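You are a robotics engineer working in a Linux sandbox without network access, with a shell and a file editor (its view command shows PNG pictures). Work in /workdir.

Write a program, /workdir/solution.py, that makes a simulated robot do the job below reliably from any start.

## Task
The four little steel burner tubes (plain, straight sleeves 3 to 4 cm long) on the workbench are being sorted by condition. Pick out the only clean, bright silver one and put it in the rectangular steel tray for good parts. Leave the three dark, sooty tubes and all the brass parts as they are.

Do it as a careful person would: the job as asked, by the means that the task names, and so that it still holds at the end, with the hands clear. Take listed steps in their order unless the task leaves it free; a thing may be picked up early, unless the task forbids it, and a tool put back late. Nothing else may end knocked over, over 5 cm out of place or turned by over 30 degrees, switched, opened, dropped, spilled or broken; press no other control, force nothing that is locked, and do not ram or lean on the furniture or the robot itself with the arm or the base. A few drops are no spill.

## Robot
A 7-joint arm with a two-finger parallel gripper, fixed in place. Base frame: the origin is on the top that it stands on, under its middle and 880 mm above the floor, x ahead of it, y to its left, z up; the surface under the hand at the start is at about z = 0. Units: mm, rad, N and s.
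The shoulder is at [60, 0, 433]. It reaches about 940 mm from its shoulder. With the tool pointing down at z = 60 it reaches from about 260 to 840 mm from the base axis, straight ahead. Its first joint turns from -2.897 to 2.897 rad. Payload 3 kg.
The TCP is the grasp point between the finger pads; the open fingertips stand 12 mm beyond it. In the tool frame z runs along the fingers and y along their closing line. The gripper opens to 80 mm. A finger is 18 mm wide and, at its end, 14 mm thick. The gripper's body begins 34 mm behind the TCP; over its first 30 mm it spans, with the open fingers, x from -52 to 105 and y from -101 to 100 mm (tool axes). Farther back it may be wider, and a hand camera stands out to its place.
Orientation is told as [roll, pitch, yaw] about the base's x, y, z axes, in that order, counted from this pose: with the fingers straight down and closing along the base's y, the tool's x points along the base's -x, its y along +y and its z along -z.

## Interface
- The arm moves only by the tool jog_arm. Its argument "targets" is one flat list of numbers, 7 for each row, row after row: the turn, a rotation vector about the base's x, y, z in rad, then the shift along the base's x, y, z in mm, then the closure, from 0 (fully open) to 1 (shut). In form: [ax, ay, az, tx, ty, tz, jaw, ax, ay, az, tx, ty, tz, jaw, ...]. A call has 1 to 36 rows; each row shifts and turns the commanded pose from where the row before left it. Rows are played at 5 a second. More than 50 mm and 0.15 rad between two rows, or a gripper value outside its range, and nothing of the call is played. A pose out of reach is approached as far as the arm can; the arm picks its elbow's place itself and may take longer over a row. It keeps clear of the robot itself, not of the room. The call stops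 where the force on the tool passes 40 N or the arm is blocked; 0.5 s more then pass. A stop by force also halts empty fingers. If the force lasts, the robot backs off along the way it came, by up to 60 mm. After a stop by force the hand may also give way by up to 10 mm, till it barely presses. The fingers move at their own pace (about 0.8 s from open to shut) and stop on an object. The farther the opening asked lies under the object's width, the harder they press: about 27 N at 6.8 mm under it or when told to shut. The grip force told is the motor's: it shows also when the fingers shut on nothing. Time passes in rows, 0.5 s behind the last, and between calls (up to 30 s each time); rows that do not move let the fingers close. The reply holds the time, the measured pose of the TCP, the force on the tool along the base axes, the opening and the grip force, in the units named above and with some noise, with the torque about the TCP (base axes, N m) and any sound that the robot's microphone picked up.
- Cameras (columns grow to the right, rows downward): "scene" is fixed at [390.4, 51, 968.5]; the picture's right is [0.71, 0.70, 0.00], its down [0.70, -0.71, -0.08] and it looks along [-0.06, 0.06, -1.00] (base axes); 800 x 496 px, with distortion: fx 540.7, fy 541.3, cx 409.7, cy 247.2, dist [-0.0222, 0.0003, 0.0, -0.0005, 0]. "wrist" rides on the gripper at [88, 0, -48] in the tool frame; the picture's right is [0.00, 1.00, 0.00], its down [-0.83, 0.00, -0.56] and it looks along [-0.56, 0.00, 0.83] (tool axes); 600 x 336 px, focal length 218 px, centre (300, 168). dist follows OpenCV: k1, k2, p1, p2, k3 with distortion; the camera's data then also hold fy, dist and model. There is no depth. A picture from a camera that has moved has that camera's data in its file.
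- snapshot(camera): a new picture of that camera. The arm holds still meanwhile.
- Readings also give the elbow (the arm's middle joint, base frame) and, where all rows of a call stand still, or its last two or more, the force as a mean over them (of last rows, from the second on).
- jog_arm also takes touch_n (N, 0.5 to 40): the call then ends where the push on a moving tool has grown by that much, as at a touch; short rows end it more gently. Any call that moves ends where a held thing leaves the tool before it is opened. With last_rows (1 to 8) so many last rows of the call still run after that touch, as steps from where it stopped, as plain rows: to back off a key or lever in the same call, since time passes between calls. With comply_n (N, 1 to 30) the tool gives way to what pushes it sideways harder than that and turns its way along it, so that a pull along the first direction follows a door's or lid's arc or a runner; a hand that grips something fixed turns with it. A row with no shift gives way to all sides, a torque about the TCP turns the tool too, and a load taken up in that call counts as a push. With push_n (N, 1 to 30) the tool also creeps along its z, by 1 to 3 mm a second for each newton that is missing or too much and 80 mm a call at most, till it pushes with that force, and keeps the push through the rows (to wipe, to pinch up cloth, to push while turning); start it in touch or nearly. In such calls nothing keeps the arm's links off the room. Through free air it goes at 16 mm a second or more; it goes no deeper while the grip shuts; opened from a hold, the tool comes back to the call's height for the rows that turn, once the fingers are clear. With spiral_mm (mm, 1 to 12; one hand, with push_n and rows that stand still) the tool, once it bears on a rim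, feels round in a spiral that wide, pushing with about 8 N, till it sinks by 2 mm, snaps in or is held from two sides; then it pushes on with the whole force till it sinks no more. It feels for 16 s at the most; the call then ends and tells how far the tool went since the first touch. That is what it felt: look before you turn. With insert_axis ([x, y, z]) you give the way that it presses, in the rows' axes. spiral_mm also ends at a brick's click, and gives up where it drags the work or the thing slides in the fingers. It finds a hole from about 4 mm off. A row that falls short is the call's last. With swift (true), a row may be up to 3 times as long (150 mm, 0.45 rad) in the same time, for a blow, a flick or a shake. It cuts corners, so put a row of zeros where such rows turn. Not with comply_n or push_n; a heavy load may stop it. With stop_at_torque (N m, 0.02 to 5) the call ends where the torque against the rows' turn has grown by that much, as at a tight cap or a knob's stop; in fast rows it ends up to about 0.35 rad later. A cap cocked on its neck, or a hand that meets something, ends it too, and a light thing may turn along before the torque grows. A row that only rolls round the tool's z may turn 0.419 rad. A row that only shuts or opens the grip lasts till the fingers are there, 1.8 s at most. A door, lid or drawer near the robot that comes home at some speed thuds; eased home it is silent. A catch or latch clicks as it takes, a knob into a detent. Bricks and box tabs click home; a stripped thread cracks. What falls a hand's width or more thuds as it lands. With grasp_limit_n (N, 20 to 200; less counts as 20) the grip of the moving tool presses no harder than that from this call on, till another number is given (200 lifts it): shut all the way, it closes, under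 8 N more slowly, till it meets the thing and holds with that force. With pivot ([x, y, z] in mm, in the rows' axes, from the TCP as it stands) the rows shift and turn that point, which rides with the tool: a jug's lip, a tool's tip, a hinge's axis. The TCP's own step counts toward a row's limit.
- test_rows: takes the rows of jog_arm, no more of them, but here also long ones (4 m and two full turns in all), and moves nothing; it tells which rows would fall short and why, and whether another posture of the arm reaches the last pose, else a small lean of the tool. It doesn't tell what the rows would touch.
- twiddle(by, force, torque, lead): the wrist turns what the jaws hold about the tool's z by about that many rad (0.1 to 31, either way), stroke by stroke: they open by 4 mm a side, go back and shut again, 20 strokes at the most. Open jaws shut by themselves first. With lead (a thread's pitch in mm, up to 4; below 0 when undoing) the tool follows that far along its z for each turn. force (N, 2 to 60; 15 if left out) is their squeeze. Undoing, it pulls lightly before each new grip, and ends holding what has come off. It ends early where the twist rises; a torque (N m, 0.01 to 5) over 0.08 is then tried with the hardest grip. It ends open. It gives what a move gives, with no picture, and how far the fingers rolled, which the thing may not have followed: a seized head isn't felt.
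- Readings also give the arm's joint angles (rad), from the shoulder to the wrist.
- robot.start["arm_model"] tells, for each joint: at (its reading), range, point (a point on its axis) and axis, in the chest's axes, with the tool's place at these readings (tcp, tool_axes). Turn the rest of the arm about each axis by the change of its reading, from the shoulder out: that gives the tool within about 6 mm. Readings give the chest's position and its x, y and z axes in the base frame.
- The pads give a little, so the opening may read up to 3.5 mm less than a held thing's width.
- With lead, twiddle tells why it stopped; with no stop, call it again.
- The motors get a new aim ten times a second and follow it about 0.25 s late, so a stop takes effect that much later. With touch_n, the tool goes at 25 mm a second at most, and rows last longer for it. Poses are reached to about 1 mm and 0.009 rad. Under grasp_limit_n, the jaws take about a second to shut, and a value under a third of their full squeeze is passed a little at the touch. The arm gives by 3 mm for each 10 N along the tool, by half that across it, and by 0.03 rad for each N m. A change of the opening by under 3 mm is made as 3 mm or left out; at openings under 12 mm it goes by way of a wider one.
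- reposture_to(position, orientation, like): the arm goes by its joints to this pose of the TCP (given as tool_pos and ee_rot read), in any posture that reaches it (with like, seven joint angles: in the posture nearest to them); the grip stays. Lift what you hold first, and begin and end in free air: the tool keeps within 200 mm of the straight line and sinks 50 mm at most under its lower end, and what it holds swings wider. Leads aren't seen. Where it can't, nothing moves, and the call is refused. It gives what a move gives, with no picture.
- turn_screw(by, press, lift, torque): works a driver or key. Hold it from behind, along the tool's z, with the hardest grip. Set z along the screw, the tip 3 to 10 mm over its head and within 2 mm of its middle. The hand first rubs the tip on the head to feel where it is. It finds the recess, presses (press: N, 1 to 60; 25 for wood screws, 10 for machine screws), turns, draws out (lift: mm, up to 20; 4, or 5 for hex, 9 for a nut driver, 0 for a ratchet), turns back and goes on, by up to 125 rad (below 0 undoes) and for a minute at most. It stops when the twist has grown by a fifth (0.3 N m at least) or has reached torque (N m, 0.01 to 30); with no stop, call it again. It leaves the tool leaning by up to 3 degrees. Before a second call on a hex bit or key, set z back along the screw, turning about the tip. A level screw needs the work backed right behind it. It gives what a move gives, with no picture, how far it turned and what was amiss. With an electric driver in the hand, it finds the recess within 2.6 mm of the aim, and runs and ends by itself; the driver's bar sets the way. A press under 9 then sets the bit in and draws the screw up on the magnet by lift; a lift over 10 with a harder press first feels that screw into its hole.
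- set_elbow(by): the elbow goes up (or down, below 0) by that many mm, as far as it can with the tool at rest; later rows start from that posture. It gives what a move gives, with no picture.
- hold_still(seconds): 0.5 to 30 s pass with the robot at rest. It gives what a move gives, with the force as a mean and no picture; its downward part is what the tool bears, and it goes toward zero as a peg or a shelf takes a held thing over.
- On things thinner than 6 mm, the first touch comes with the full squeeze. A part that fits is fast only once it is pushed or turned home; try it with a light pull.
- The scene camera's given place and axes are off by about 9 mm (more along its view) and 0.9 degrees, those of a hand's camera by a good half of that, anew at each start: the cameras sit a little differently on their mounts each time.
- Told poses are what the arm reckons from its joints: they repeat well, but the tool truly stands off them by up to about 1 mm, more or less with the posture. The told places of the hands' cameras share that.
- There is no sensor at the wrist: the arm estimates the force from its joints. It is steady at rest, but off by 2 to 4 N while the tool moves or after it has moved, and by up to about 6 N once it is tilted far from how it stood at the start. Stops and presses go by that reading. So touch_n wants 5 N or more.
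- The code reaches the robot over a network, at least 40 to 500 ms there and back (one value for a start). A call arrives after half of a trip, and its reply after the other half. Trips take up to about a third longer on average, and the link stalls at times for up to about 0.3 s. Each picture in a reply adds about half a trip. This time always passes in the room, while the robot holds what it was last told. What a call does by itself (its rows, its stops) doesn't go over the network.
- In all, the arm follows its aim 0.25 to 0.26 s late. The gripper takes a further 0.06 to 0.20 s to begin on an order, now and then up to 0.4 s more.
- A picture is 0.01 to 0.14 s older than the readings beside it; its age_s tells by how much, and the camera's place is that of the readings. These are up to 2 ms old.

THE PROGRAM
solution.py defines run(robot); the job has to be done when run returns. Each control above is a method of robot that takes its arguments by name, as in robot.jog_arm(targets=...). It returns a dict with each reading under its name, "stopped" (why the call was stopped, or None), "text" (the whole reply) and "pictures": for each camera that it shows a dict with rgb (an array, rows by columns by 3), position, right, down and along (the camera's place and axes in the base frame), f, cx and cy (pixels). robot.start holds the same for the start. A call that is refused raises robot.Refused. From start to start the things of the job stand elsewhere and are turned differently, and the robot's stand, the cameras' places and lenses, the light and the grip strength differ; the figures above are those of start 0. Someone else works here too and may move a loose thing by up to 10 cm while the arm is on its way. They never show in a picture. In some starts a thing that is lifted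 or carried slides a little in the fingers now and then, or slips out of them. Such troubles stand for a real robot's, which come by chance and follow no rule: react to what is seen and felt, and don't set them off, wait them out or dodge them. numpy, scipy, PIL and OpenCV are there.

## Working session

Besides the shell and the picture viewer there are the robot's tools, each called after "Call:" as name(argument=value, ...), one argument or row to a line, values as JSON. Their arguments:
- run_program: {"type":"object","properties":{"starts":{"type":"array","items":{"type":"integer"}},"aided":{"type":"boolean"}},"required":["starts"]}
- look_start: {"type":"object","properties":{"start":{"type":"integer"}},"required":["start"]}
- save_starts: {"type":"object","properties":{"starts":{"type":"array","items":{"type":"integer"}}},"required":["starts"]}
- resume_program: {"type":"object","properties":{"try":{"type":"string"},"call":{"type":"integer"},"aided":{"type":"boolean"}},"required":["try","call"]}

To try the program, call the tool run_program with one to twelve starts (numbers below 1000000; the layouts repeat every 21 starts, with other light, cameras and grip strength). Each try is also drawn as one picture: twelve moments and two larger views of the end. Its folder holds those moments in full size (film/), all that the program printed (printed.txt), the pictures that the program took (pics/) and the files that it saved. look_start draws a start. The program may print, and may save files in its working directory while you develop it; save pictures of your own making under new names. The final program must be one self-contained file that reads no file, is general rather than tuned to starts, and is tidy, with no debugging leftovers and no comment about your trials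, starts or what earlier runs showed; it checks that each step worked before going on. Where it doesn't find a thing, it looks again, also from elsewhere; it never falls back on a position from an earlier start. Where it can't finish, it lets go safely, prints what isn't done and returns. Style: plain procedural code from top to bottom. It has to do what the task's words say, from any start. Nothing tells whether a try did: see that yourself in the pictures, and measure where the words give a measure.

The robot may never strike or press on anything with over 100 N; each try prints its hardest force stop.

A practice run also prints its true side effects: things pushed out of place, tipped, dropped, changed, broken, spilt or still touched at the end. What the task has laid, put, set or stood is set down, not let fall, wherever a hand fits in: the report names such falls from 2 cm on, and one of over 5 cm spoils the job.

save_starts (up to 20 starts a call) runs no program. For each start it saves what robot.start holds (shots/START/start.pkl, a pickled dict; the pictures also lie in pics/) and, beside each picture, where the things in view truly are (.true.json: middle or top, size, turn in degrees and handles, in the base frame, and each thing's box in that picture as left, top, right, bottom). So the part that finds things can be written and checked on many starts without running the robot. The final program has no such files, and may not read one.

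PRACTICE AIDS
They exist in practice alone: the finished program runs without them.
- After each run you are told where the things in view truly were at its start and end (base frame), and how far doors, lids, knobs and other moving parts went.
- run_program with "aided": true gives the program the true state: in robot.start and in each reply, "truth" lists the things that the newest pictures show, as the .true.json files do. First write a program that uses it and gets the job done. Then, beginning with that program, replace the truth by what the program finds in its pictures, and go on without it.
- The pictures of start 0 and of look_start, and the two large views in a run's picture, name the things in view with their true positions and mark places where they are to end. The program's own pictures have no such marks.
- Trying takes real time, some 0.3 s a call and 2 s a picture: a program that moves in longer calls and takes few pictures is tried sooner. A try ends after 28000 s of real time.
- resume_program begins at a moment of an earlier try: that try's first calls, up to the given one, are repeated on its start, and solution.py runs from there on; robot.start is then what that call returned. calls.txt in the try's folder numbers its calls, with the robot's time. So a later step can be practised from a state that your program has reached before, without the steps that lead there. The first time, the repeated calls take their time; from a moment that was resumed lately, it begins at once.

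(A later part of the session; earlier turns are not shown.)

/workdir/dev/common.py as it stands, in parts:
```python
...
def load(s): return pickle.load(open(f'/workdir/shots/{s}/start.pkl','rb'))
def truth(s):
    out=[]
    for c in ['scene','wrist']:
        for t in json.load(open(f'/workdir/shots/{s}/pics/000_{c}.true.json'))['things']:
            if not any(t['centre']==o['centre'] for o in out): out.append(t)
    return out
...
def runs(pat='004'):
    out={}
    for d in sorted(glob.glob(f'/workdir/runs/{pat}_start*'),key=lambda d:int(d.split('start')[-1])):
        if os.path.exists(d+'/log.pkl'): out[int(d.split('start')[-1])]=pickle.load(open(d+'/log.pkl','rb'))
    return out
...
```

Call:
run_program(
  starts=[8,9,10,11,12,13,14],
)

```text
start 8: the program ran to its end; ended at 65 s after 32 calls; force stops 0; side effects: none; picture: runs/009_start8/film.png
truly, at the start (base frame, mm): burner tube middle [326.0, 206.0, 6.0], turned 164.0 degrees; steel parts tray middle [667.0, -101.0, 11.0], turned -6.0 degrees; clamp lever middle [608.0, 210.0, 210.0], turned to 0.0 degrees (shut 0.0, open 90.0); clamp ram middle [630.0, 190.0, 170.0], slid to 0.0 (shut 0.0, open 32.0); sealing pad middle [630.0, 190.0, 103.0], slid to -0.0 (shut 0.0, open 13.0); burner tube middle [420.0, 161.0, 6.0], turned 0.0 degrees; short burner tube middle [430.0, 218.0, 7.0], turned 40.0 degrees; short domed cap middle [329.0, 254.0, 20.0], turned 0.0 degrees; burner tube middle [313.0, 130.0, 6.0], turned 20.0 degrees; domed cap middle [318.0, 284.0, 24.0], turned 0.0 degrees; knurled ring nut middle [271.0, 208.0, 4.0], turned 0.0 degrees; domed cap middle [282.0, 293.0, 25.0], turned 0.0 degrees; knurled ring nut middle [273.0, 226.0, 4.0], turned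 0.0 degrees; knurled ring nut middle [270.0, 242.0, 4.0], turned 0.0 degrees; hand pump middle [730.0, 180.0, 123.0], slid to -0.0 (shut 0.0, open 40.0); domed cap middle [246.0, 294.0, 25.0], turned 0.0 degrees
truly, at the end (base frame, mm): burner tube middle [608.0, -86.0, 10.0], turned 177.0 degrees; steel parts tray middle [667.0, -101.0, 11.0], turned -6.0 degrees; hand pump middle [730.0, 180.0, 123.0], slid to -0.0 (shut 0.0, open 40.0); clamp ram middle [630.0, 190.0, 170.0], slid to 0.0 (shut 0.0, open 32.0); sealing pad middle [630.0, 190.0, 103.0], slid to -0.0 (shut 0.0, open 13.0); vent button middle [685.0, 170.0, 32.0], slid to -0.0 (shut 0.0, open 4.0); clamp lever middle [608.0, 210.0, 210.0], turned to 0.0 degrees (shut 0.0, open 90.0); lid of the wax tin middle [820.0, 130.0, 20.0], turned 0.0 degrees; tin of wax middle [820.0, 130.0, 11.0], turned 0.0 degrees; burner tube middle [420.0, 161.0, 6.0], turned 0.0 degrees; brass tube brush middle [1089.0, 10.0, 7.0], turned -8.0 degrees; brass wire wheel middle [910.0, 280.0, 135.0], turned to 0.0 degrees (shut 0.0, open 360.0); short burner tube middle [430.0, 218.0, 7.0], turned 40.0 degrees
truly, parts that move: clamp lever turns from 0 (shut) to 90 (open) degrees: 0 at the start, 0 to 0 on the way, 0 at the end; clamp ram slides from 0 (shut) to 32 (open) mm: 0 at the start, 0 to 0 on the way, 0 at the end; sealing pad slides from 0 (shut) to 13 (open) mm: -0 at the start, -0 to -0 on the way, -0 at the end; hand pump slides from 0 (shut) to 40 (open) mm: -0 at the start, -0 to -0 on the way, -0 at the end; vent button slides from 0 (shut) to 4 (open) mm: -0 at the start, -0 to -0 on the way, -0 at the end; brass wire wheel turns from 0 (shut) to 360 (open) degrees: 0 at the start, 0 to 0 on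 the way, 0 at the end
MODE ['drop90']
Attempt 1: the tube slipped out of the fingers.
Done: the clean tube lies in the tray.

start 9: the program ran to its end; ended at 73 s after 34 calls; force stops 0; side effects: burner tube was let fall 4 cm into its place; picture: runs/009_start9/film.png
truly, at the start (base frame, mm): burner tube middle [276.0, 206.0, 6.0], turned 164.0 degrees; steel parts tray middle [553.0, -29.0, 11.0], turned -10.0 degrees; clamp lever middle [558.0, 210.0, 210.0], turned to 0.0 degrees (shut 0.0, open 90.0); clamp ram middle [580.0, 190.0, 170.0], slid to 0.0 (shut 0.0, open 32.0); sealing pad middle [580.0, 190.0, 103.0], slid to -0.0 (shut 0.0, open 13.0); hand pump middle [680.0, 180.0, 123.0], slid to -0.0 (shut 0.0, open 40.0); gauge needle middle [658.0, 248.0, 103.0], turned to -0.0 degrees (shut 0.0, open 275.0); burner tube middle [370.0, 161.0, 6.0], turned 0.0 degrees; short burner tube middle [380.0, 218.0, 7.0], turned 40.0 degrees; vent button middle [635.0, 170.0, 32.0], slid to -0.0 (shut 0.0, open 4.0); short domed cap middle [279.0, 254.0, 20.0], turned 0.0 degrees; domed cap middle [268.0, 284.0, 24.0], turned 0.0 degrees; burner tube middle [263.0, 130.0, 6.0], turned 20.0 degrees; domed cap middle [232.0, 293.0, 25.0], turned 0.0 degrees; knurled ring nut middle [221.0, 208.0, 4.0], turned 0.0 degrees; knurled ring nut middle [223.0, 226.0, 4.0], turned 0.0 degrees
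truly, at the end (base frame, mm): burner tube middle [499.0, 9.0, 10.0], turned -179.0 degrees; steel parts tray middle [553.0, -29.0, 11.0], turned -10.0 degrees; clamp ram middle [580.0, 190.0, 170.0], slid to 0.0 (shut 0.0, open 32.0); clamp lever middle [558.0, 210.0, 210.0], turned to 0.0 degrees (shut 0.0, open 90.0); sealing pad middle [580.0, 190.0, 103.0], slid to -0.0 (shut 0.0, open 13.0); hand pump middle [680.0, 180.0, 123.0], slid to -0.0 (shut 0.0, open 40.0); vent button middle [635.0, 170.0, 32.0], slid to -0.0 (shut 0.0, open 4.0); gauge needle middle [658.0, 248.0, 103.0], turned to -0.0 degrees (shut 0.0, open 275.0); lid of the wax tin middle [770.0, 130.0, 20.0], turned 0.0 degrees; tin of wax middle [770.0, 130.0, 11.0], turned 0.0 degrees; brass wire wheel middle [860.0, 280.0, 135.0], turned to 0.0 degrees (shut 0.0, open 360.0)
truly, parts that move: clamp lever turns from 0 (shut) to 90 (open) degrees: 0 at the start, 0 to 0 on the way, 0 at the end; clamp ram slides from 0 (shut) to 32 (open) mm: 0 at the start, 0 to 0 on the way, 0 at the end; sealing pad slides from 0 (shut) to 13 (open) mm: -0 at the start, -0 to -0 on the way, -0 at the end; hand pump slides from 0 (shut) to 40 (open) mm: -0 at the start, -0 to -0 on the way, -0 at the end; gauge needle turns from 0 (shut) to 275 (open) degrees: -0 at the start, -0 to -0 on the way, -0 at the end; vent button slides from 0 (shut) to 4 (open) mm: -0 at the start, -0 to -0 on the way, -0 at the end; top second small parts cabinet drawer slides from 0 (shut) to 125 (open) mm: 0 at the start, 0 to 0 on the way, 0 at the end; second left small parts cabinet drawer slides from 0 (shut) to 125 (open) mm: 0 at the start, 0 to 0 on the way, 0 at the end
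MODE ['drop75']
Attempt 1: the tube slipped out of the fingers.
Done: the clean tube lies in the tray.

start 10: the program ran to its end; ended at 93 s after 48 calls; force stops 0; side effects: none; picture: runs/009_start10/film.png
truly, at the start (base frame, mm): burner tube middle [276.0, 206.0, 6.0], turned 164.0 degrees; steel parts tray middle [488.0, -52.0, 11.0], turned 6.0 degrees; clamp ram middle [580.0, 190.0, 170.0], slid to 0.0 (shut 0.0, open 32.0); clamp lever middle [558.0, 210.0, 210.0], turned to 0.0 degrees (shut 0.0, open 90.0); sealing pad middle [580.0, 190.0, 103.0], slid to -0.0 (shut 0.0, open 13.0); hand pump middle [680.0, 180.0, 123.0], slid to -0.0 (shut 0.0, open 40.0); vent button middle [635.0, 170.0, 32.0], slid to -0.0 (shut 0.0, open 4.0); gauge needle middle [658.0, 248.0, 103.0], turned to -0.0 degrees (shut 0.0, open 275.0); lid of the wax tin middle [770.0, 130.0, 20.0], turned 0.0 degrees; tin of wax middle [770.0, 130.0, 11.0], turned 0.0 degrees; burner tube middle [370.0, 161.0, 6.0], turned 0.0 degrees; short burner tube middle [380.0, 218.0, 7.0], turned 40.0 degrees; burner tube middle [263.0, 130.0, 6.0], turned 20.0 degrees; brass wire wheel middle [860.0, 280.0, 135.0], turned to 0.0 degrees (shut 0.0, open 360.0); short domed cap middle [279.0, 254.0, 20.0], turned 0.0 degrees
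truly, at the end (base frame, mm): burner tube middle [487.0, -50.0, 10.0], turned -178.0 degrees; steel parts tray middle [488.0, -52.0, 11.0], turned 6.0 degrees; clamp ram middle [580.0, 190.0, 170.0], slid to 0.0 (shut 0.0, open 32.0); clamp lever middle [558.0, 210.0, 210.0], turned to 0.0 degrees (shut 0.0, open 90.0); sealing pad middle [580.0, 190.0, 103.0], slid to -0.0 (shut 0.0, open 13.0); burner tube middle [370.0, 161.0, 6.0], turned 0.0 degrees; hand pump middle [680.0, 180.0, 123.0], slid to -0.0 (shut 0.0, open 40.0); vent button middle [635.0, 170.0, 32.0], slid to -0.0 (shut 0.0, open 4.0); burner tube middle [263.0, 130.0, 6.0], turned 20.0 degrees; short burner tube middle [380.0, 218.0, 7.0], turned 40.0 degrees; gauge needle middle [658.0, 248.0, 103.0], turned to -0.0 degrees (shut 0.0, open 275.0); lid of the wax tin middle [770.0, 130.0, 20.0], turned 0.0 degrees; tin of wax middle [770.0, 130.0, 11.0], turned 0.0 degrees; short domed cap middle [279.0, 254.0, 20.0], turned 0.0 degrees; knurled ring nut middle [221.0, 208.0, 4.0], turned 0.0 degrees; knurled ring nut middle [206.0, 209.0, 4.0], turned 0.0 degrees
truly, parts that move: clamp ram slides from 0 (shut) to 32 (open) mm: 0 at the start, 0 to 0 on the way, 0 at the end; clamp lever turns from 0 (shut) to 90 (open) degrees: 0 at the start, 0 to 0 on the way, 0 at the end; sealing pad slides from 0 (shut) to 13 (open) mm: -0 at the start, -0 to -0 on the way, -0 at the end; hand pump slides from 0 (shut) to 40 (open) mm: -0 at the start, -0 to -0 on the way, -0 at the end; vent button slides from 0 (shut) to 4 (open) mm: -0 at the start, -0 to -0 on the way, -0 at the end; gauge needle turns from 0 (shut) to 275 (open) degrees: -0 at the start, -0 to -0 on the way, -0 at the end; brass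 wire wheel turns from 0 (shut) to 360 (open) degrees: 0 at the start, 0 to 0 on the way, 0 at the end
MODE ['late13']
Attempt 1: the hand met something before the fingers were round the tube.
Done: the clean tube lies in the tray.

start 11: the program ran to its end; ended at 481 s after 228 calls; force stops 0; side effects: none; picture: runs/009_start11/film.png
truly, at the start (base frame, mm): burner tube middle [276.0, 256.0, 6.0], turned 164.0 degrees; steel parts tray middle [564.0, 80.0, 11.0], turned -31.0 degrees
truly, at the end (base frame, mm): burner tube middle [406.0, 159.0, 6.0], turned -63.0 degrees; steel parts tray middle [564.0, 80.0, 11.0], turned -31.0 degrees; clamp lever middle [558.0, 259.0, 210.0], turned to 0.6 degrees (shut 0.0, open 90.0); clamp ram middle [580.0, 240.0, 170.0], slid to 0.2 (shut 0.0, open 32.0); burner tube middle [370.0, 211.0, 6.0], turned 0.0 degrees; sealing pad middle [580.0, 240.0, 103.0], slid to -0.0 (shut 0.0, open 13.0); short burner tube middle [380.0, 268.0, 7.0], turned 40.0 degrees; short domed cap middle [279.0, 304.0, 20.0], turned 0.0 degrees; domed cap middle [268.0, 334.0, 24.0], turned 0.0 degrees; vent button middle [635.0, 220.0, 32.0], slid to -0.0 (shut 0.0, open 4.0); hand pump middle [680.0, 230.0, 123.0], slid to -0.0 (shut 0.0, open 40.0); knurled ring nut middle [220.0, 292.0, 4.0], turned 0.0 degrees; gauge needle middle [658.0, 298.0, 103.0], turned to -0.0 degrees (shut 0.0, open 275.0); domed cap middle [232.0, 343.0, 25.0], turned 0.0 degrees; domed cap middle [196.0, 344.0, 25.0], turned 0.0 degrees; threaded pipe nipple middle [128.0, 210.0, 6.0], turned 10.0 degrees
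truly, parts that move: clamp lever turns from 0 (shut) to 90 (open) degrees: 0 at the start, 0 to 0.7 on the way, 0.6 at the end; vent button slides from 0 (shut) to 4 (open) mm: -0 at the start, -0 to -0 on the way, -0 at the end; clamp ram slides from 0 (shut) to 32 (open) mm: 0 at the start, 0 to 0.2 on the way, 0.2 at the end; hand pump slides from 0 (shut) to 40 (open) mm: -0 at the start, -0 to -0 on the way, -0 at the end; gauge needle turns from 0 (shut) to 275 (open) degrees: -0 at the start, -0 to -0 on the way, -0 at the end; brass wire wheel turns from 0 (shut) to 360 (open) degrees: 0 at the start, 0 to 0 on the way, 0 at the end; sealing pad slides from 0 (shut) to 13 (open) mm: -0 at the start, -0 to -0 on the way, -0 at the end; top second small parts cabinet drawer slides from 0 (shut) to 125 (open) mm: 0 at the start, 0 to 0 on the way, 0 at the end
MODE ['drop90']
Attempt 1: the tube slipped out of the fingers.
Attempt 2: the arm was stopped while carrying the tube.
Attempt 3: the arm was stopped while carrying the tube.
Attempt 4: the arm was stopped while carrying the tube.
Attempt 5: the arm was stopped while carrying the tube.
Attempt 6: the arm was stopped while carrying the tube.
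Attempt 7: the arm was stopped while carrying the tube.
Attempt 8: the arm was stopped while carrying the tube.
Not done: the clean tube was not seen to lie in the tray.

start 12: the program ran to its end; ended at 156 s after 72 calls; force stops 0; side effects: none; picture: runs/009_start12/film.png
truly, at the start (base frame, mm): burner tube middle [226.0, 256.0, 6.0], turned 164.0 degrees; steel parts tray middle [551.0, 46.0, 11.0], turned -69.0 degrees; clamp ram middle [530.0, 240.0, 170.0], slid to 0.0 (shut 0.0, open 32.0); clamp lever middle [508.0, 260.0, 210.0], turned to 0.0 degrees (shut 0.0, open 90.0); sealing pad middle [530.0, 240.0, 103.0], slid to -0.0 (shut 0.0, open 13.0); hand pump middle [630.0, 230.0, 123.0], slid to -0.0 (shut 0.0, open 40.0)
truly, at the end (base frame, mm): burner tube middle [544.0, 45.0, 10.0], turned 31.0 degrees; steel parts tray middle [551.0, 46.0, 11.0], turned -69.0 degrees; clamp ram middle [530.0, 240.0, 170.0], slid to 0.0 (shut 0.0, open 32.0); hand pump middle [630.0, 230.0, 123.0], slid to -0.0 (shut 0.0, open 40.0); sealing pad middle [530.0, 240.0, 103.0], slid to -0.0 (shut 0.0, open 13.0); clamp lever middle [508.0, 260.0, 210.0], turned to 0.0 degrees (shut 0.0, open 90.0); vent button middle [585.0, 220.0, 32.0], slid to -0.0 (shut 0.0, open 4.0); gauge needle middle [608.0, 298.0, 103.0], turned to -0.0 degrees (shut 0.0, open 275.0); lid of the wax tin middle [720.0, 180.0, 20.0], turned 0.0 degrees; tin of wax middle [720.0, 180.0, 11.0], turned 0.0 degrees; burner tube middle [320.0, 211.0, 6.0], turned 0.0 degrees; short burner tube middle [330.0, 268.0, 7.0], turned 40.0 degrees; burner tube middle [213.0, 180.0, 6.0], turned 20.0 degrees; short domed cap middle [229.0, 304.0, 20.0], turned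 0.0 degrees
truly, parts that move: clamp ram slides from 0 (shut) to 32 (open) mm: 0 at the start, 0 to 0 on the way, 0 at the end; clamp lever turns from 0 (shut) to 90 (open) degrees: 0 at the start, 0 to 0 on the way, 0 at the end; sealing pad slides from 0 (shut) to 13 (open) mm: -0 at the start, -0 to -0 on the way, -0 at the end; hand pump slides from 0 (shut) to 40 (open) mm: -0 at the start, -0 to -0 on the way, -0 at the end; vent button slides from 0 (shut) to 4 (open) mm: -0 at the start, -0 to -0 on the way, -0 at the end; gauge needle turns from 0 (shut) to 275 (open) degrees: -0 at the start, -0 to -0 on the way, -0 at the end
MODE ['traymx']
Attempt 1: the tray is no longer where it was.
Done: the clean tube lies in the tray.

start 13: the program ran to its end; ended at 71 s after 32 calls; force stops 0; side effects: none; picture: runs/009_start13/film.png
truly, at the start (base frame, mm): burner tube middle [276.0, 206.0, 6.0], turned 164.0 degrees; steel parts tray middle [491.0, -48.0, 11.0], turned 178.0 degrees; clamp lever middle [558.0, 210.0, 210.0], turned to 0.0 degrees (shut 0.0, open 90.0); sealing pad middle [580.0, 190.0, 103.0], slid to -0.0 (shut 0.0, open 13.0); hand pump middle [680.0, 180.0, 123.0], slid to -0.0 (shut 0.0, open 40.0); vent button middle [635.0, 170.0, 32.0], slid to -0.0 (shut 0.0, open 4.0); lid of the wax tin middle [770.0, 130.0, 20.0], turned 0.0 degrees; gauge needle middle [658.0, 248.0, 103.0], turned to -0.0 degrees (shut 0.0, open 275.0); tin of wax middle [770.0, 130.0, 11.0], turned 0.0 degrees; burner tube middle [370.0, 161.0, 6.0], turned 0.0 degrees; short burner tube middle [380.0, 218.0, 7.0], turned 40.0 degrees; burner tube middle [263.0, 130.0, 6.0], turned 20.0 degrees
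truly, at the end (base frame, mm): burner tube middle [431.0, -48.0, 10.0], turned -13.0 degrees; steel parts tray middle [491.0, -48.0, 11.0], turned 178.0 degrees; clamp ram middle [580.0, 190.0, 170.0], slid to 0.0 (shut 0.0, open 32.0); clamp lever middle [558.0, 210.0, 210.0], turned to 0.0 degrees (shut 0.0, open 90.0); sealing pad middle [580.0, 190.0, 103.0], slid to -0.0 (shut 0.0, open 13.0); burner tube middle [370.0, 161.0, 6.0], turned 0.0 degrees; hand pump middle [680.0, 180.0, 123.0], slid to -0.0 (shut 0.0, open 40.0); vent button middle [635.0, 170.0, 32.0], slid to -0.0 (shut 0.0, open 4.0); burner tube middle [263.0, 130.0, 6.0], turned 20.0 degrees; short burner tube middle [380.0, 218.0, 7.0], turned 40.0 degrees; gauge needle middle [658.0, 248.0, 103.0], turned to -0.0 degrees (shut 0.0, open 275.0); lid of the wax tin middle [770.0, 130.0, 20.0], turned 0.0 degrees; tin of wax middle [770.0, 130.0, 11.0], turned 0.0 degrees; short domed cap middle [279.0, 254.0, 20.0], turned 0.0 degrees; knurled ring nut middle [221.0, 208.0, 4.0], turned 0.0 degrees; knurled ring nut middle [223.0, 226.0, 4.0], turned 0.0 degrees
truly, parts that move: clamp lever turns from 0 (shut) to 90 (open) degrees: 0 at the start, 0 to 0 on the way, 0 at the end; sealing pad slides from 0 (shut) to 13 (open) mm: -0 at the start, -0 to -0 on the way, -0 at the end; hand pump slides from 0 (shut) to 40 (open) mm: -0 at the start, -0 to -0 on the way, -0 at the end; vent button slides from 0 (shut) to 4 (open) mm: -0 at the start, -0 to -0 on the way, -0 at the end; gauge needle turns from 0 (shut) to 275 (open) degrees: -0 at the start, -0 to -0 on the way, -0 at the end; clamp ram slides from 0 (shut) to 32 (open) mm: 0 at the start, 0 to 0 on the way, 0 at the end
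MODE ['drop75']
Attempt 1: the tube slipped out of the fingers.
Done: the clean tube lies in the tray.

start 14: the program ran to its end; ended at 68 s after 31 calls; force stops 0; side effects: none; picture: runs/009_start14/film.png
truly, at the start (base frame, mm): burner tube middle [326.0, 206.0, 6.0], turned 164.0 degrees; steel parts tray middle [513.0, -39.0, 11.0], turned 74.0 degrees; clamp lever middle [608.0, 210.0, 210.0], turned to 0.0 degrees (shut 0.0, open 90.0); clamp ram middle [630.0, 190.0, 170.0], slid to 0.0 (shut 0.0, open 32.0); sealing pad middle [630.0, 190.0, 103.0], slid to -0.0 (shut 0.0, open 13.0); short burner tube middle [430.0, 218.0, 7.0], turned 40.0 degrees; hand pump middle [730.0, 180.0, 123.0], slid to -0.0 (shut 0.0, open 40.0); top left small parts cabinet drawer middle [544.0, 543.0, 248.0], slid to 0.0 (shut 0.0, open 125.0); burner tube middle [420.0, 161.0, 6.0], turned 0.0 degrees; short domed cap middle [329.0, 254.0, 20.0], turned 0.0 degrees; domed cap middle [318.0, 284.0, 24.0], turned 0.0 degrees; second left small parts cabinet drawer middle [544.0, 543.0, 175.0], slid to 0.0 (shut 0.0, open 125.0); vent button middle [685.0, 170.0, 32.0], slid to -0.0 (shut 0.0, open 4.0); top second small parts cabinet drawer middle [642.0, 543.0, 248.0], slid to 0.0 (shut 0.0, open 125.0); washer middle [531.0, 523.0, 86.0], turned -175.0 degrees; domed cap middle [282.0, 293.0, 25.0], turned 0.0 degrees
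truly, at the end (base frame, mm): burner tube middle [510.0, -38.0, 10.0], turned 180.0 degrees; steel parts tray middle [513.0, -39.0, 11.0], turned 75.0 degrees; clamp ram middle [630.0, 190.0, 170.0], slid to 0.0 (shut 0.0, open 32.0); clamp lever middle [608.0, 210.0, 210.0], turned to 0.0 degrees (shut 0.0, open 90.0); sealing pad middle [630.0, 190.0, 103.0], slid to -0.0 (shut 0.0, open 13.0); burner tube middle [420.0, 161.0, 6.0], turned 0.0 degrees; hand pump middle [730.0, 180.0, 123.0], slid to -0.0 (shut 0.0, open 40.0); vent button middle [685.0, 170.0, 32.0], slid to -0.0 (shut 0.0, open 4.0); burner tube middle [313.0, 130.0, 6.0], turned 20.0 degrees; short burner tube middle [430.0, 218.0, 7.0], turned 40.0 degrees; gauge needle middle [708.0, 248.0, 103.0], turned to -0.0 degrees (shut 0.0, open 275.0); short domed cap middle [329.0, 254.0, 20.0], turned 0.0 degrees; lid of the wax tin middle [820.0, 130.0, 20.0], turned 0.0 degrees; knurled ring nut middle [271.0, 208.0, 4.0], turned 0.0 degrees; tin of wax middle [820.0, 130.0, 11.0], turned 0.0 degrees; knurled ring nut middle [256.0, 209.0, 4.0], turned 0.0 degrees
truly, parts that move: clamp lever turns from 0 (shut) to 90 (open) degrees: 0 at the start, 0 to 0 on the way, 0 at the end; clamp ram slides from 0 (shut) to 32 (open) mm: 0 at the start, 0 to 0 on the way, 0 at the end; sealing pad slides from 0 (shut) to 13 (open) mm: -0 at the start, -0 to -0 on the way, -0 at the end; hand pump slides from 0 (shut) to 40 (open) mm: -0 at the start, -0 to -0 on the way, -0 at the end; top left small parts cabinet drawer slides from 0 (shut) to 125 (open) mm: 0 at the start, 0 to 0 on the way, 0 at the end; second left small parts cabinet drawer slides from 0 (shut) to 125 (open) mm: 0 at the start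, 0 to 0 on the way, 0 at the end; vent button slides from 0 (shut) to 4 (open) mm: -0 at the start, -0 to -0 on the way, -0 at the end; top second small parts cabinet drawer slides from 0 (shut) to 125 (open) mm: 0 at the start, 0 to 0 on the way, 0 at the end
MODE ['']
Done: the clean tube lies in the tray.
```

```bash
cd /workdir/dev; python3 rep.py 009 11 12 | cut -c1-900; python3 - <<'E'
from common import *
np.set_printoptions(precision=1,suppress=True)
L=runs('009')[11]; n=0
for l in L:
    if l['tag']=='survey': n+=1
    if n in(2,3) and l['tag']=='move': r=l['r']; print(n,np.round(l['args'][0]),l['args'][1],round(float(l['args'][2]),2),l['ok'],r['tool_pos'],r['ee_rot'][2],r['contact_force'],(r['stopped'] or '')[:60])
E
```

```text
11 tray0.91@[568  84] tube0.99/0.20 tube0.95/0.23 tube0.88/0.78 tube0.96/0.86 clean0.96/0.95 GRASP[275.8 256.4] 75 o32 refit0.48d3 z13.7 via[337 154] 75 tray0.91@[568  84] tube1.00/0.22 tube0.84/0.57 tube1.00/0.18 tube0.78/0.09 clean1.00/0.84 GRASP[408.8 156.2] 36 o32 refit0.51d1 z13.9 via[495 171] 36 !MOVE[521.3, 134.0, 54.1] w11.7 stopped in row 4: the arm was blocked (forearm on something outside); the commanded pose i z13.3 tray0.91@[568  84] tube1.00/0.46 tube0.88/0.59 tube1.00/0.21 tube0.80/0.58 clean1.00/0.88 GRASP[406.1 160.9] 36 o32 refit0.50d2 z13.5 via[494 174] 36 !MOVE[521.8, 135.4, 54.6] w11.7 stopped in row 5: the arm was blocked (forearm on something outside); the commanded pose i z13.7 tray0.28@[ 176 -166] tube0.97/0.15 tray0.32@[619 439] tray0.88@[562  78] tube0.83/0.66 tube0.94/0.18 tube0.84/0.71 clean0.94/0.84 GRASP[407.1 158.6] 36 o32 refit0.51d2 z13.2 via[494 169] 36
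12 tray0.89@[529  35] tube1.00/0.10 tube0.85/0.80 tube0.91/0.47 tube0.88/0.85 clean0.91/0.88 GRASP[227.1 256.9] 75 o32 refit0.44d9 z13.4 via[299 161] 6 tray0.28@[550  37] tray0.29@[556  53] tray0.31@[551 101] tray0.32@[530  70] tray0.29@[545  50] z15.6 tray0.90@[529  35] tube1.00/0.10 tube0.88/0.84 tube0.95/0.43 tube0.88/0.84 clean0.95/0.88 GRASP[227. 257.] 75 o32 refit0.43d8 z13.6 via[307 168] 6 tray0.40@[547  37] tray0.40@[545  38] z17.4 tray0.86@[550  41] in0.26 | MODE ['traymx'] Attempt 1: the tray is no longer where it was. Done: the clean tube lies in the tray. 
2 [413. 162.] 330.0 0.63 True [412.2, 162.4, 330.6] 0.625 [-0.1, 0.8, -0.1] 
2 [413. 162.] 200.0 0.63 True [412.9, 161.4, 199.0] 0.635 [0.8, 1.1, -0.1] 
2 [409. 157.] 200.0 2.2 True [409.9, 157.2, 201.2] 2.201 [0.8, 0.5, 0.4] 
2 [408. 156.] 200.0 0.63 True [408.4, 155.3, 199.9] 0.623 [0.2, 0.6, 0.2] 
2 [409. 156.] 150.0 0.63 True [408.9, 156.3, 149.8] 0.627 [-0.3, -0.1, -0.1] 
2 [409. 156.] 75.0 0.63 True [409.4, 155.6, 74.5] 0.633 [0.2, -0.1, -0.3] 
2 [409. 156.] 24.0 0.63 True [409.3, 156.2, 24.3] 0.627 [0.9, 1.5, 0.2] 
2 [409. 156.] 13.6 0.63 True [408.8, 156.0, 13.9] 0.627 [1.2, -0.1, 0.7] 
2 [409. 156.] 55.0 0.63 True [408.8, 155.7, 55.3] 0.625 [-1.0, 0.8, -1.1] 
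2 [495. 171.] 55.0 0.62 True [494.7, 171.0, 54.7] 0.627 [-0.1, 1.6, 0.1] 
2 [568.  69.] 55.0 1.57 False [521.3, 134.0, 54.1] 0.986 [0.7, 1.2, 0.9] stopped in row 4: the arm was blocked (forearm on something 
2 [495. 171.] 55.0 0.62 True [494.4, 171.1, 55.5] 0.625 [0.9, 0.2, 0.3] 
2 [409. 156.] 55.0 0.63 True [408.6, 155.4, 55.0] 0.627 [0.9, 1.6, -1.0] 
2 [409. 155.] 24.0 0.63 True [409.2, 156.0, 23.6] 0.626 [1.2, 0.4, 0.9] 
2 [409. 155.] 9.6 0.63 False [409.2, 155.3, 13.3] 0.627 [0.8, 1.0, 1.5] stopped in row 20: the force on the tool changed by as much 
2 [410. 156.] 75.0 0.63 True [408.8, 155.9, 74.9] 0.628 [0.6, 0.0, -0.9] 
2 [409. 156.] 200.0 0.63 True [408.5, 155.3, 199.5] 0.628 [-0.2, 0.0, -0.7] 
2 [409. 156.] 330.0 0.63 True [408.9, 156.2, 331.1] 0.628 [-0.5, 0.6, -1.1] 
2 [ 297. -338.] 330.0 0.0 True [297.3, -338.3, 329.3] 0.0 [1.1, 2.2, 0.5] 
3 [410. 166.] 330.0 0.63 True [408.9, 166.0, 330.2] 0.632 [0.0, -0.1, -0.4] 
3 [410. 166.] 200.0 0.63 True [409.9, 166.3, 200.8] 0.627 [-0.2, 1.0, 1.0] 
3 [405. 160.] 200.0 2.2 True [405.1, 160.2, 199.8] 2.201 [0.4, 0.4, -0.8] 
3 [407. 160.] 200.0 0.63 True [406.8, 160.5, 199.0] 0.627 [1.8, -0.1, 0.4] 
3 [406. 161.] 150.0 0.63 True [405.4, 160.6, 149.4] 0.632 [1.7, 0.6, 1.3] 
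3 [406. 161.] 75.0 0.63 True [407.2, 160.5, 75.9] 0.621 [-0.4, 0.8, 0.2] 
3 [406. 161.] 24.0 0.63 True [406.8, 160.3, 23.4] 0.629 [0.8, 1.3, 1.1] 
3 [406. 161.] 13.6 0.63 True [406.3, 160.9, 13.5] 0.629 [0.0, 1.4, 0.4] 
3 [406. 161.] 55.0 0.63 True [406.2, 159.9, 54.8] 0.628 [0.9, 0.1, -1.1] 
3 [494. 174.] 55.0 0.63 True [494.7, 174.7, 55.2] 0.628 [0.3, 0.5, 0.2] 
3 [568.  69.] 55.0 1.57 False [521.8, 135.4, 54.6] 1.004 [-0.1, 0.8, -0.6] stopped in row 5: the arm was blocked (forearm on something 
3 [494. 174.] 55.0 0.63 True [494.9, 173.0, 54.6] 0.627 [0.0, 0.6, -0.8] 
3 [406. 161.] 55.0 0.63 True [405.5, 161.1, 56.0] 0.627 [0.6, 1.6, -1.1] 
3 [406. 161.] 24.0 0.63 True [405.6, 161.3, 23.9] 0.627 [0.4, 1.7, 1.6] 
3 [406. 161.] 9.6 0.63 False [405.3, 161.4, 13.7] 0.629 [-0.3, 0.3, 2.3] stopped in row 21: the force on the tool changed by as much 
3 [405. 161.] 75.0 0.62 True [405.6, 161.5, 76.0] 0.62 [0.5, 1.0, -0.9] 
3 [406. 162.] 200.0 0.62 True [405.8, 161.4, 199.4] 0.62 [0.3, 1.0, -1.4] 
3 [406. 162.] 330.0 0.62 True [405.3, 161.5, 330.0] 0.627 [1.7, 1.3, -1.7] 
3 [377. 206.] 330.0 0.0 True [378.0, 206.1, 330.2] -0.002 [0.2, 1.4, -2.3] 
3 [460.   0.] 330.0 0.0 True [459.4, -0.8, 330.6] -0.002 [-0.2, 1.4, -1.7] 
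3 [640.   0.] 330.0 0.0 True [640.8, 0.4, 329.1] 0.0 [-0.4, 1.6, -1.2] 
```

View /workdir/runs/009_start11/film.png

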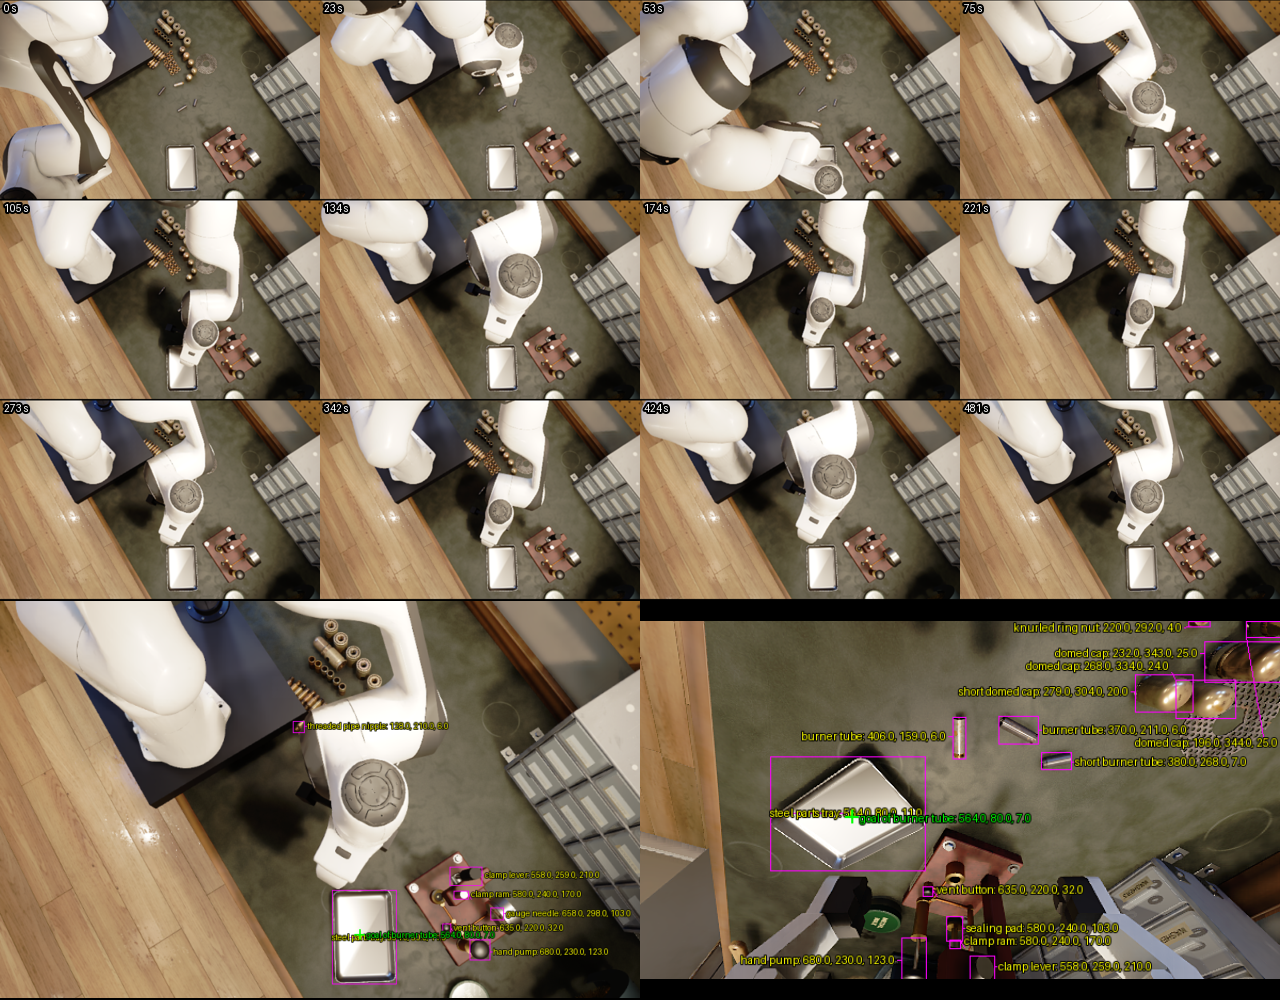

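```bash
cd /workdir/dev; python3 - <<'E'
from common import *
np.set_printoptions(precision=2,suppress=True)
print(load(11)['arm_model'])
seen=set()
for s in range(40):
    T=truth(s); c=np.array([t for t in T if t.get('yaw')==164][0]['centre'])-(276,256,6)
    for t in T:
        if t.get('foot_top_z',[0,0])[1]>70 and t['name'] not in seen and t['centre'][1]-c[1]<480: seen.add(t['name']); print(t['name'],t['centre']-c,t['size'],t.get('yaw'),t.get('tilt'),t['foot_top_z'])
L=runs('009')[11]
for l in [l for l in L if l['tag']=='move' and 'blocked' in (l['r']['stopped'] or '')][:7]: print({k:v for k,v in l['r'].items() if k in('tool_pos','elbow','joint angles','joint_angles','joints')},l['r']['stopped'][:70])
print(l['r'].keys())
for l in runs('006')[53]:
    if l['tag']=='move': print({k:v for k,v in l['r'].items() if k in('tool_pos','elbow')})
E
ls ../runs/009_start11/film
```

```text
{'at': [-0.44017, -0.20071, -0.00942, 2.65447, -0.00401, 0.68749, -0.44803], 'range': [[-2.86234, 2.86234], [-1.72788, 1.72788], [-2.86234, 2.86234], [0.10472, 3.03687], [-2.86234, 2.86234], [-0.57596, 3.12414], [-3.64774, 2.07694]], 'point': [[60.0, 0.0, 0.0], [60.0, 0.0, 0.0], [3.0, 26.8, 309.7], [75.8, -8.3, 326.1], [353.0, -141.5, 81.8], [353.0, -141.5, 81.8], [432.4, -179.5, -25.1]], 'axis': [[0.0, 0.0, 1.0], [0.426, 0.9047, 0.0], [-0.1804, 0.085, 0.9799], [0.4344, 0.9007, 0.0019], [0.5725, -0.2744, -0.7726], [0.4316, 0.9021, -0.0007], [0.0, -0.0008, -1.0]], 'slides': [False, False, False, False, False, False, False], 'tcp': [432.4, -179.6, -125.1], 'tool_axes': [[-1.0, -0.0018, 0.0], [-0.0018, 1.0, -0.0008], [0.0, -0.0008, -1.0]]}
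{'tool_pos': [521.3, 134.0, 54.1], 'joint angles': [-1.946, -0.934, 2.403, 2.215, 1.344, 0.592, -1.592], 'elbow': [217.9, 250.0, 572.3]} stopped in row 4: the arm was blocked (forearm on something outside); 
{'tool_pos': [521.8, 135.4, 54.6], 'joint angles': [-1.946, -0.934, 2.405, 2.213, 1.351, 0.588, -1.613], 'elbow': [217.9, 250.1, 572.3]} stopped in row 5: the arm was blocked (forearm on something outside); 
{'tool_pos': [505.9, 128.3, 54.6], 'joint angles': [-1.908, -0.93, 2.386, 2.26, 1.407, 0.597, -1.656], 'elbow': [209.2, 253.9, 574.1]} stopped in row 5: the arm was blocked (forearm on something outside); 
{'tool_pos': [521.4, 118.7, 54.6], 'joint angles': [-1.962, -0.935, 2.396, 2.229, 1.386, 0.59, -1.693], 'elbow': [221.9, 246.9, 571.9]} stopped in row 5: the arm was blocked; the commanded pose is now the m
{'tool_pos': [505.7, 127.9, 55.6], 'joint angles': [-1.909, -0.929, 2.384, 2.262, 1.403, 0.6, -1.642], 'elbow': [209.7, 254.0, 574.1]} stopped in row 5: the arm was blocked (forearm on something outside); 
{'tool_pos': [517.5, 127.9, 54.5], 'joint angles': [-1.941, -0.935, 2.395, 2.231, 1.379, 0.599, -1.613], 'elbow': [216.9, 250.2, 572.1]} stopped in row 5: the arm was blocked (forearm on something outside); 
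{'tool_pos': [520.2, 132.3, 54.5], 'joint angles': [-1.927, -0.946, 2.388, 2.222, 1.388, 0.599, -1.531], 'elbow': [215.1, 253.0, 569.1]} stopped in row 5: the arm was blocked (forearm on something outside); 
dict_keys(['stopped', 'text', 'time_s', 'tool_pos', 'ee_rot', 'contact_force', 'torque', 'gripper_width', 'grasp_force', 'joint angles', 'elbow', "joints allow a turn about the tool's z of", 'the forearm leant on something, up to 30 N', 'chest position', 'chest axes', 'hardest press of base, trunk or arm so far', 'stops so far', 'stopped in row 5'])
{'tool_pos': [555.9, 64.6, 329.8], 'elbow': [140.8, 11.1, 748.9]}
{'tool_pos': [297.8, -337.9, 329.5], 'elbow': [14.9, -33.9, 754.7]}
{'tool_pos': [261.7, 255.0, 330.1], 'elbow': [-26.0, -53.9, 742.9]}
{'tool_pos': [261.4, 255.7, 200.5], 'elbow': [87.0, 48.0, 755.1]}
{'tool_pos': [274.6, 257.2, 200.3], 'elbow': [90.9, 54.1, 753.9]}
{'tool_pos': [275.7, 259.1, 200.2], 'elbow': [96.0, 52.9, 753.1]}
{'tool_pos': [276.4, 257.5, 149.9], 'elbow': [157.9, 89.9, 731.0]}
{'tool_pos': [276.1, 257.7, 75.1], 'elbow': [204.9, 167.0, 672.9]}
{'tool_pos': [276.0, 258.2, 16.6], 'elbow': [227.9, 213.8, 613.9]}
{'tool_pos': [276.9, 257.7, 12.7], 'elbow': [228.9, 216.1, 609.9]}
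{'tool_pos': [276.9, 257.8, 12.7], 'elbow': [228.9, 216.1, 609.9]}
{'tool_pos': [275.9, 257.5, 55.1], 'elbow': [214.1, 184.9, 653.9]}
{'tool_pos': [332.9, 151.8, 55.6], 'elbow': [265.1, 129.1, 652.0]}
{'tool_pos': [544.9, 66.5, 54.6], 'elbow': [325.0, -33.0, 622.0]}
{'tool_pos': [562.5, 53.4, 54.8], 'elbow': [327.0, -42.9, 615.8]}
{'tool_pos': [564.2, 85.9, 55.3], 'elbow': [330.0, -26.9, 614.0]}
{'tool_pos': [563.7, 86.7, 21.2], 'elbow': [347.0, -20.1, 587.9]}
{'tool_pos': [564.5, 85.6, 16.6], 'elbow': [349.0, -22.1, 584.1]}
{'tool_pos': [564.4, 85.6, 75.1], 'elbow': [320.0, -29.9, 629.0]}
{'tool_pos': [562.8, 79.4, 200.1], 'elbow': [238.1, -33.1, 705.1]}
00_0s.png
01_23s.png
02_53s.png
03_75s.png
04_105s.png
05_134s.png
06_174s.png
07_221s.png
08_273s.png
09_342s.png
10_424s.png
11_481s.png
```

View /workdir/runs/009_start11/film/04_105s.png

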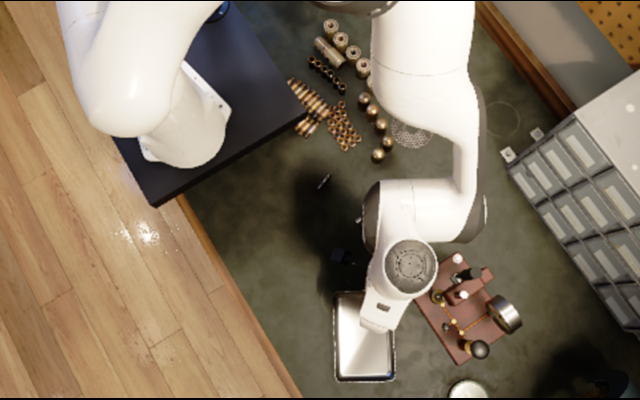

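```bash
cd /workdir/dev; cat > post.py <<'E'
from common import *
import sys
for pat in sys.argv[1:]:
  for s,L in runs(pat).items():
    M=[l['r'] for l in L if l['tag']=='move']
    def sw(r):
        d=np.array(r['tool_pos'][:2])-(60,0); d/=np.linalg.norm(d); e=np.array(r['elbow'][:2])-(60,0); return d[0]*e[1]-d[1]*e[0]
    low=[r for r in M if r['tool_pos'][2]<80]
    print(pat,s,'q3',[round(f(r['joint angles'][2] for r in M),2) for f in(min,max)],'low q5',[round(f(r['joint angles'][4] for r in low),2) for f in(min,max)],'elbow left',[round(f(sw(r) for r in low)) for f in(min,max)],[k for k in M[-1] if 'press' in k or 'leant' in k])
E
python3 post.py 006 007 008 009; python3 - <<'E'
from common import *
for l in runs('009')[11][:60]:
    if l['tag']=='move': print(l['r']['tool_pos'],l['r']['joint angles'])
E
```

```text
006 45 q3 [-0.99, 0.51] low q5 [-0.59, 0.37] elbow left [-33, -1] []
006 50 q3 [-0.91, 0.15] low q5 [-0.17, 0.3] elbow left [-23, 7] []
006 53 q3 [-0.61, 0.54] low q5 [-0.68, -0.34] elbow left [-73, 13] []
006 56 q3 [-0.9, 0.27] low q5 [-0.3, 0.27] elbow left [-25, 3] []
007 40 q3 [-1.13, 0.24] low q5 [0.13, 0.72] elbow left [-16, 29] []
007 41 q3 [-0.99, 0.24] low q5 [-0.31, 0.37] elbow left [-35, -3] []
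007 42 q3 [-1.18, 0.44] low q5 [0.27, 0.93] elbow left [-59, 40] []
007 43 q3 [-1.1, 0.18] low q5 [0.03, 0.5] elbow left [-13, 11] []
007 46 q3 [-0.66, 0.32] low q5 [-0.42, 0.02] elbow left [-45, 1] []
007 48 q3 [-0.56, 0.42] low q5 [-0.56, -0.18] elbow left [-64, 5] []
007 49 q3 [-1.03, 0.68] low q5 [-0.73, 0.43] elbow left [-51, 41] []
007 56 q3 [-0.9, 0.27] low q5 [-0.4, 0.29] elbow left [-30, 3] []
008 0 q3 [-1.06, 0.35] low q5 [-0.41, 0.44] elbow left [-42, 7] []
008 1 q3 [-0.6, 0.62] low q5 [-0.76, -0.14] elbow left [-81, 18] []
008 2 q3 [-0.65, 0.63] low q5 [-0.64, -0.14] elbow left [-60, 13] []
008 3 q3 [-0.47, 1.59] low q5 [-1.79, -0.41] elbow left [-116, 39] []
008 4 q3 [-0.79, 0.27] low q5 [-0.3, 0.13] elbow left [-33, 3] []
008 5 q3 [-0.6, 0.95] low q5 [-1.13, -0.66] elbow left [-104, 75] []
008 6 q3 [-1.29, -0.18] low q5 [1.0, 1.87] elbow left [89, 152] []
008 7 q3 [-0.32, 1.23] low q5 [-2.14, -1.1] elbow left [-141, -40] []
009 8 q3 [-0.79, 0.25] low q5 [-0.25, 0.17] elbow left [-32, 5] []
009 9 q3 [-0.79, 0.38] low q5 [-0.44, 0.08] elbow left [-39, 6] []
009 10 q3 [-0.61, 0.83] low q5 [-1.14, -0.34] elbow left [-94, 81] []
009 11 q3 [-0.39, 2.57] low q5 [-0.97, 1.74] elbow left [-96, 215] ['hardest press of base, trunk or arm so far']
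009 12 q3 [-0.83, 0.58] low q5 [-0.79, 0.18] elbow left [-73, 10] []
009 13 q3 [-0.43, 0.84] low q5 [-1.04, -0.45] elbow left [-77, 33] []
009 14 q3 [-0.88, 0.3] low q5 [-0.34, 0.22] elbow left [-27, 4] []
[432.1, -179.3, 330.4] [-0.438, -0.251, -0.01, 2.637, -0.005, 0.757, -0.447]
[296.5, -339.1, 329.7] [-0.648, -0.262, -0.323, 2.634, -0.119, 0.761, -0.876]
[278.8, 262.7, 329.2] [0.461, -0.531, 0.457, 2.838, 0.314, 0.813, -0.611]
[279.2, 261.3, 199.9] [0.319, -0.059, 0.583, 2.908, 0.094, 0.286, -0.44]
[275.7, 257.7, 200.8] [0.204, -0.084, 0.724, 2.925, 0.182, 0.279, 1.068]
[276.6, 256.9, 198.8] [0.358, -0.063, 0.546, 2.918, 0.119, 0.288, -0.475]
[275.5, 256.0, 150.4] [0.445, 0.173, 0.291, 2.875, -0.525, 0.112, -0.051]
[276.3, 255.8, 75.2] [0.873, 0.504, -0.18, 2.735, -0.805, -0.129, 0.202]
[276.0, 256.2, 23.1] [1.028, 0.728, -0.283, 2.648, -0.719, -0.281, 0.202]
[276.1, 256.1, 13.7] [1.038, 0.764, -0.283, 2.63, -0.702, -0.302, 0.206]
[275.2, 256.6, 54.6] [0.986, 0.599, -0.258, 2.709, -0.749, -0.209, 0.197]
[337.1, 153.8, 54.9] [0.726, 0.625, -0.391, 2.712, -0.974, -0.272, 0.051]
[484.2, 114.7, 56.0] [-0.129, 0.66, 0.227, 2.393, -0.942, 0.175, -0.592]
[568.2, 69.1, 55.0] [-0.318, 0.763, 0.342, 2.18, -0.801, 0.325, -0.86]
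[567.5, 69.0, 75.5] [-0.347, 0.709, 0.377, 2.215, -0.775, 0.347, -0.883]
[567.3, 69.8, 199.0] [-0.595, 0.408, 0.686, 2.334, -0.506, 0.543, -1.079]
[567.3, 69.4, 330.8] [-0.778, 0.047, 0.916, 2.314, -0.051, 0.799, -1.396]
[296.8, -337.4, 328.9] [-1.386, -0.274, 0.436, 2.637, 0.176, 0.763, -1.087]
[412.2, 162.4, 330.6] [-0.586, -0.621, 1.056, 2.669, 0.67, 0.932, -0.691]
[412.9, 161.4, 199.0] [-1.312, -0.267, 1.881, 2.723, 0.661, 0.419, -0.675]
[409.9, 157.2, 201.2] [-1.557, -0.096, 2.039, 2.768, 0.264, 0.347, -1.965]
[408.4, 155.3, 199.9] [-1.281, -0.239, 1.838, 2.749, 0.627, 0.4, -0.648]
[408.9, 156.3, 149.8] [-1.662, -0.408, 2.295, 2.669, 1.011, 0.361, -0.932]
[409.4, 155.6, 74.5] [-1.831, -0.682, 2.532, 2.512, 1.459, 0.365, -1.269]
```

```bash
cd /workdir/dev; cat > fk.py <<'E'
from common import *
from scipy.spatial.transform import Rotation as R
import sys
M=load(11)['arm_model']
def fk(q):
    P=np.array(M['point']+[M['tcp']],float); A=np.array(M['axis'],float)
    for i in range(7):
        r=R.from_rotvec(A[i]*(q[i]-M['at'][i])); P[i+1:]=P[i]+r.apply(P[i+1:]-P[i]); A[i:]=r.apply(A[i:])
    return P+(0,0,433),A
def gap(q,lever):
    P,A=fk(q); d=lever-P[5]; ax=d@A[5]; rad=np.linalg.norm(d-ax*A[5])
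    return np.hypot(max(ax-100,0),rad),round(ax),round(rad)
if __name__=='__main__':
  print('start q3,q5',np.abs([load(s)['joint angles'] for s in range(40)]).max(0)[[2,4]], 'start z',min(load(s)['tool_pos'][2] for s in range(40)))
  for l in runs('009')[11]:
    if l['tag']=='move' and 'blocked' in (l['r']['stopped'] or ''): print([np.round(gap(l['r']['joint angles'],np.array([558,260,z]))).tolist() for z in(230,255)])
  for pat in sys.argv[1:]:
    o=[]
    for s,L in runs(pat).items():
        tube=np.array([t for t in truth(s%21) if t.get('yaw')==164][0]['centre']); lever=tube+(282,4,249)
        Q=np.array([l['r']['joint angles'] for l in L if l['tag']=='move'])
        g=min(gap(q,lever) for a,b in zip(Q,Q[1:]) for q in np.linspace(a,b,8))
        o.append(f"{s}:{g[0]:.0f}")
    print(pat,*o)
E
python3 fk.py 006 007 008 009; python3 - <<'E'
import sys; sys.path.insert(0,'/workdir/dev')
from common import *
print([(s,(np.array([t for t in truth(s) if 'tray' in t['name']][0]['centre'][:2])-[t for t in truth(s) if t.get('yaw')==164][0]['centre'][:2]-(282,4)).astype(int).tolist()) for s in range(21)])
print([t for t in truth(0) if 'lever' in t['name']])
E
```

```text
start q3,q5 [0.665 0.202] start z 234.6
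[[60.0, 124.0, 55.0], [52.0, 123.0, 46.0]]
[[60.0, 123.0, 56.0], [52.0, 123.0, 46.0]]
[[68.0, 136.0, 58.0], [61.0, 136.0, 49.0]]
[[56.0, 135.0, 44.0], [46.0, 135.0, 30.0]]
[[68.0, 137.0, 57.0], [60.0, 137.0, 48.0]]
[[60.0, 131.0, 51.0], [51.0, 131.0, 41.0]]
[[60.0, 127.0, 54.0], [51.0, 127.0, 44.0]]
006 45:232 50:163 53:191 56:246
007 40:130 41:113 42:94 43:110 46:167 48:130 49:226 56:171
008 0:175 1:149 2:244 3:76 4:197 5:45 6:76 7:8
009 8:185 9:203 10:122 11:46 12:178 13:198 14:259
[(0, [8, -220]), (1, [96, -260]), (2, [-34, -256]), (3, [-40, -247]), (4, [-26, -197]), (5, [-5, -214]), (6, [25, -287]), (7, [-101, -254]), (8, [59, -311]), (9, [-5, -239]), (10, [-70, -262]), (11, [6, -180]), (12, [43, -214]), (13, [-67, -258]), (14, [-95, -249]), (15, [-83, -221]), (16, [-165, -252]), (17, [-40, -191]), (18, [-162, -256]), (19, [-22, -260]), (20, [34, -287])]
[{'name': 'clamp lever', 'centre': [558.0, 210.0, 210.0], 'handles': [[557.0, 210.0, 245.0]], 'moves': 'turns', 'axis': [1.0, 0.0, 0.0], 'pivot': [560.0, 210.0, 155.0], 'now': 0.0, 'shut_open': [0.0, 90.0], 'box': [561, 283, 602, 299]}]
```

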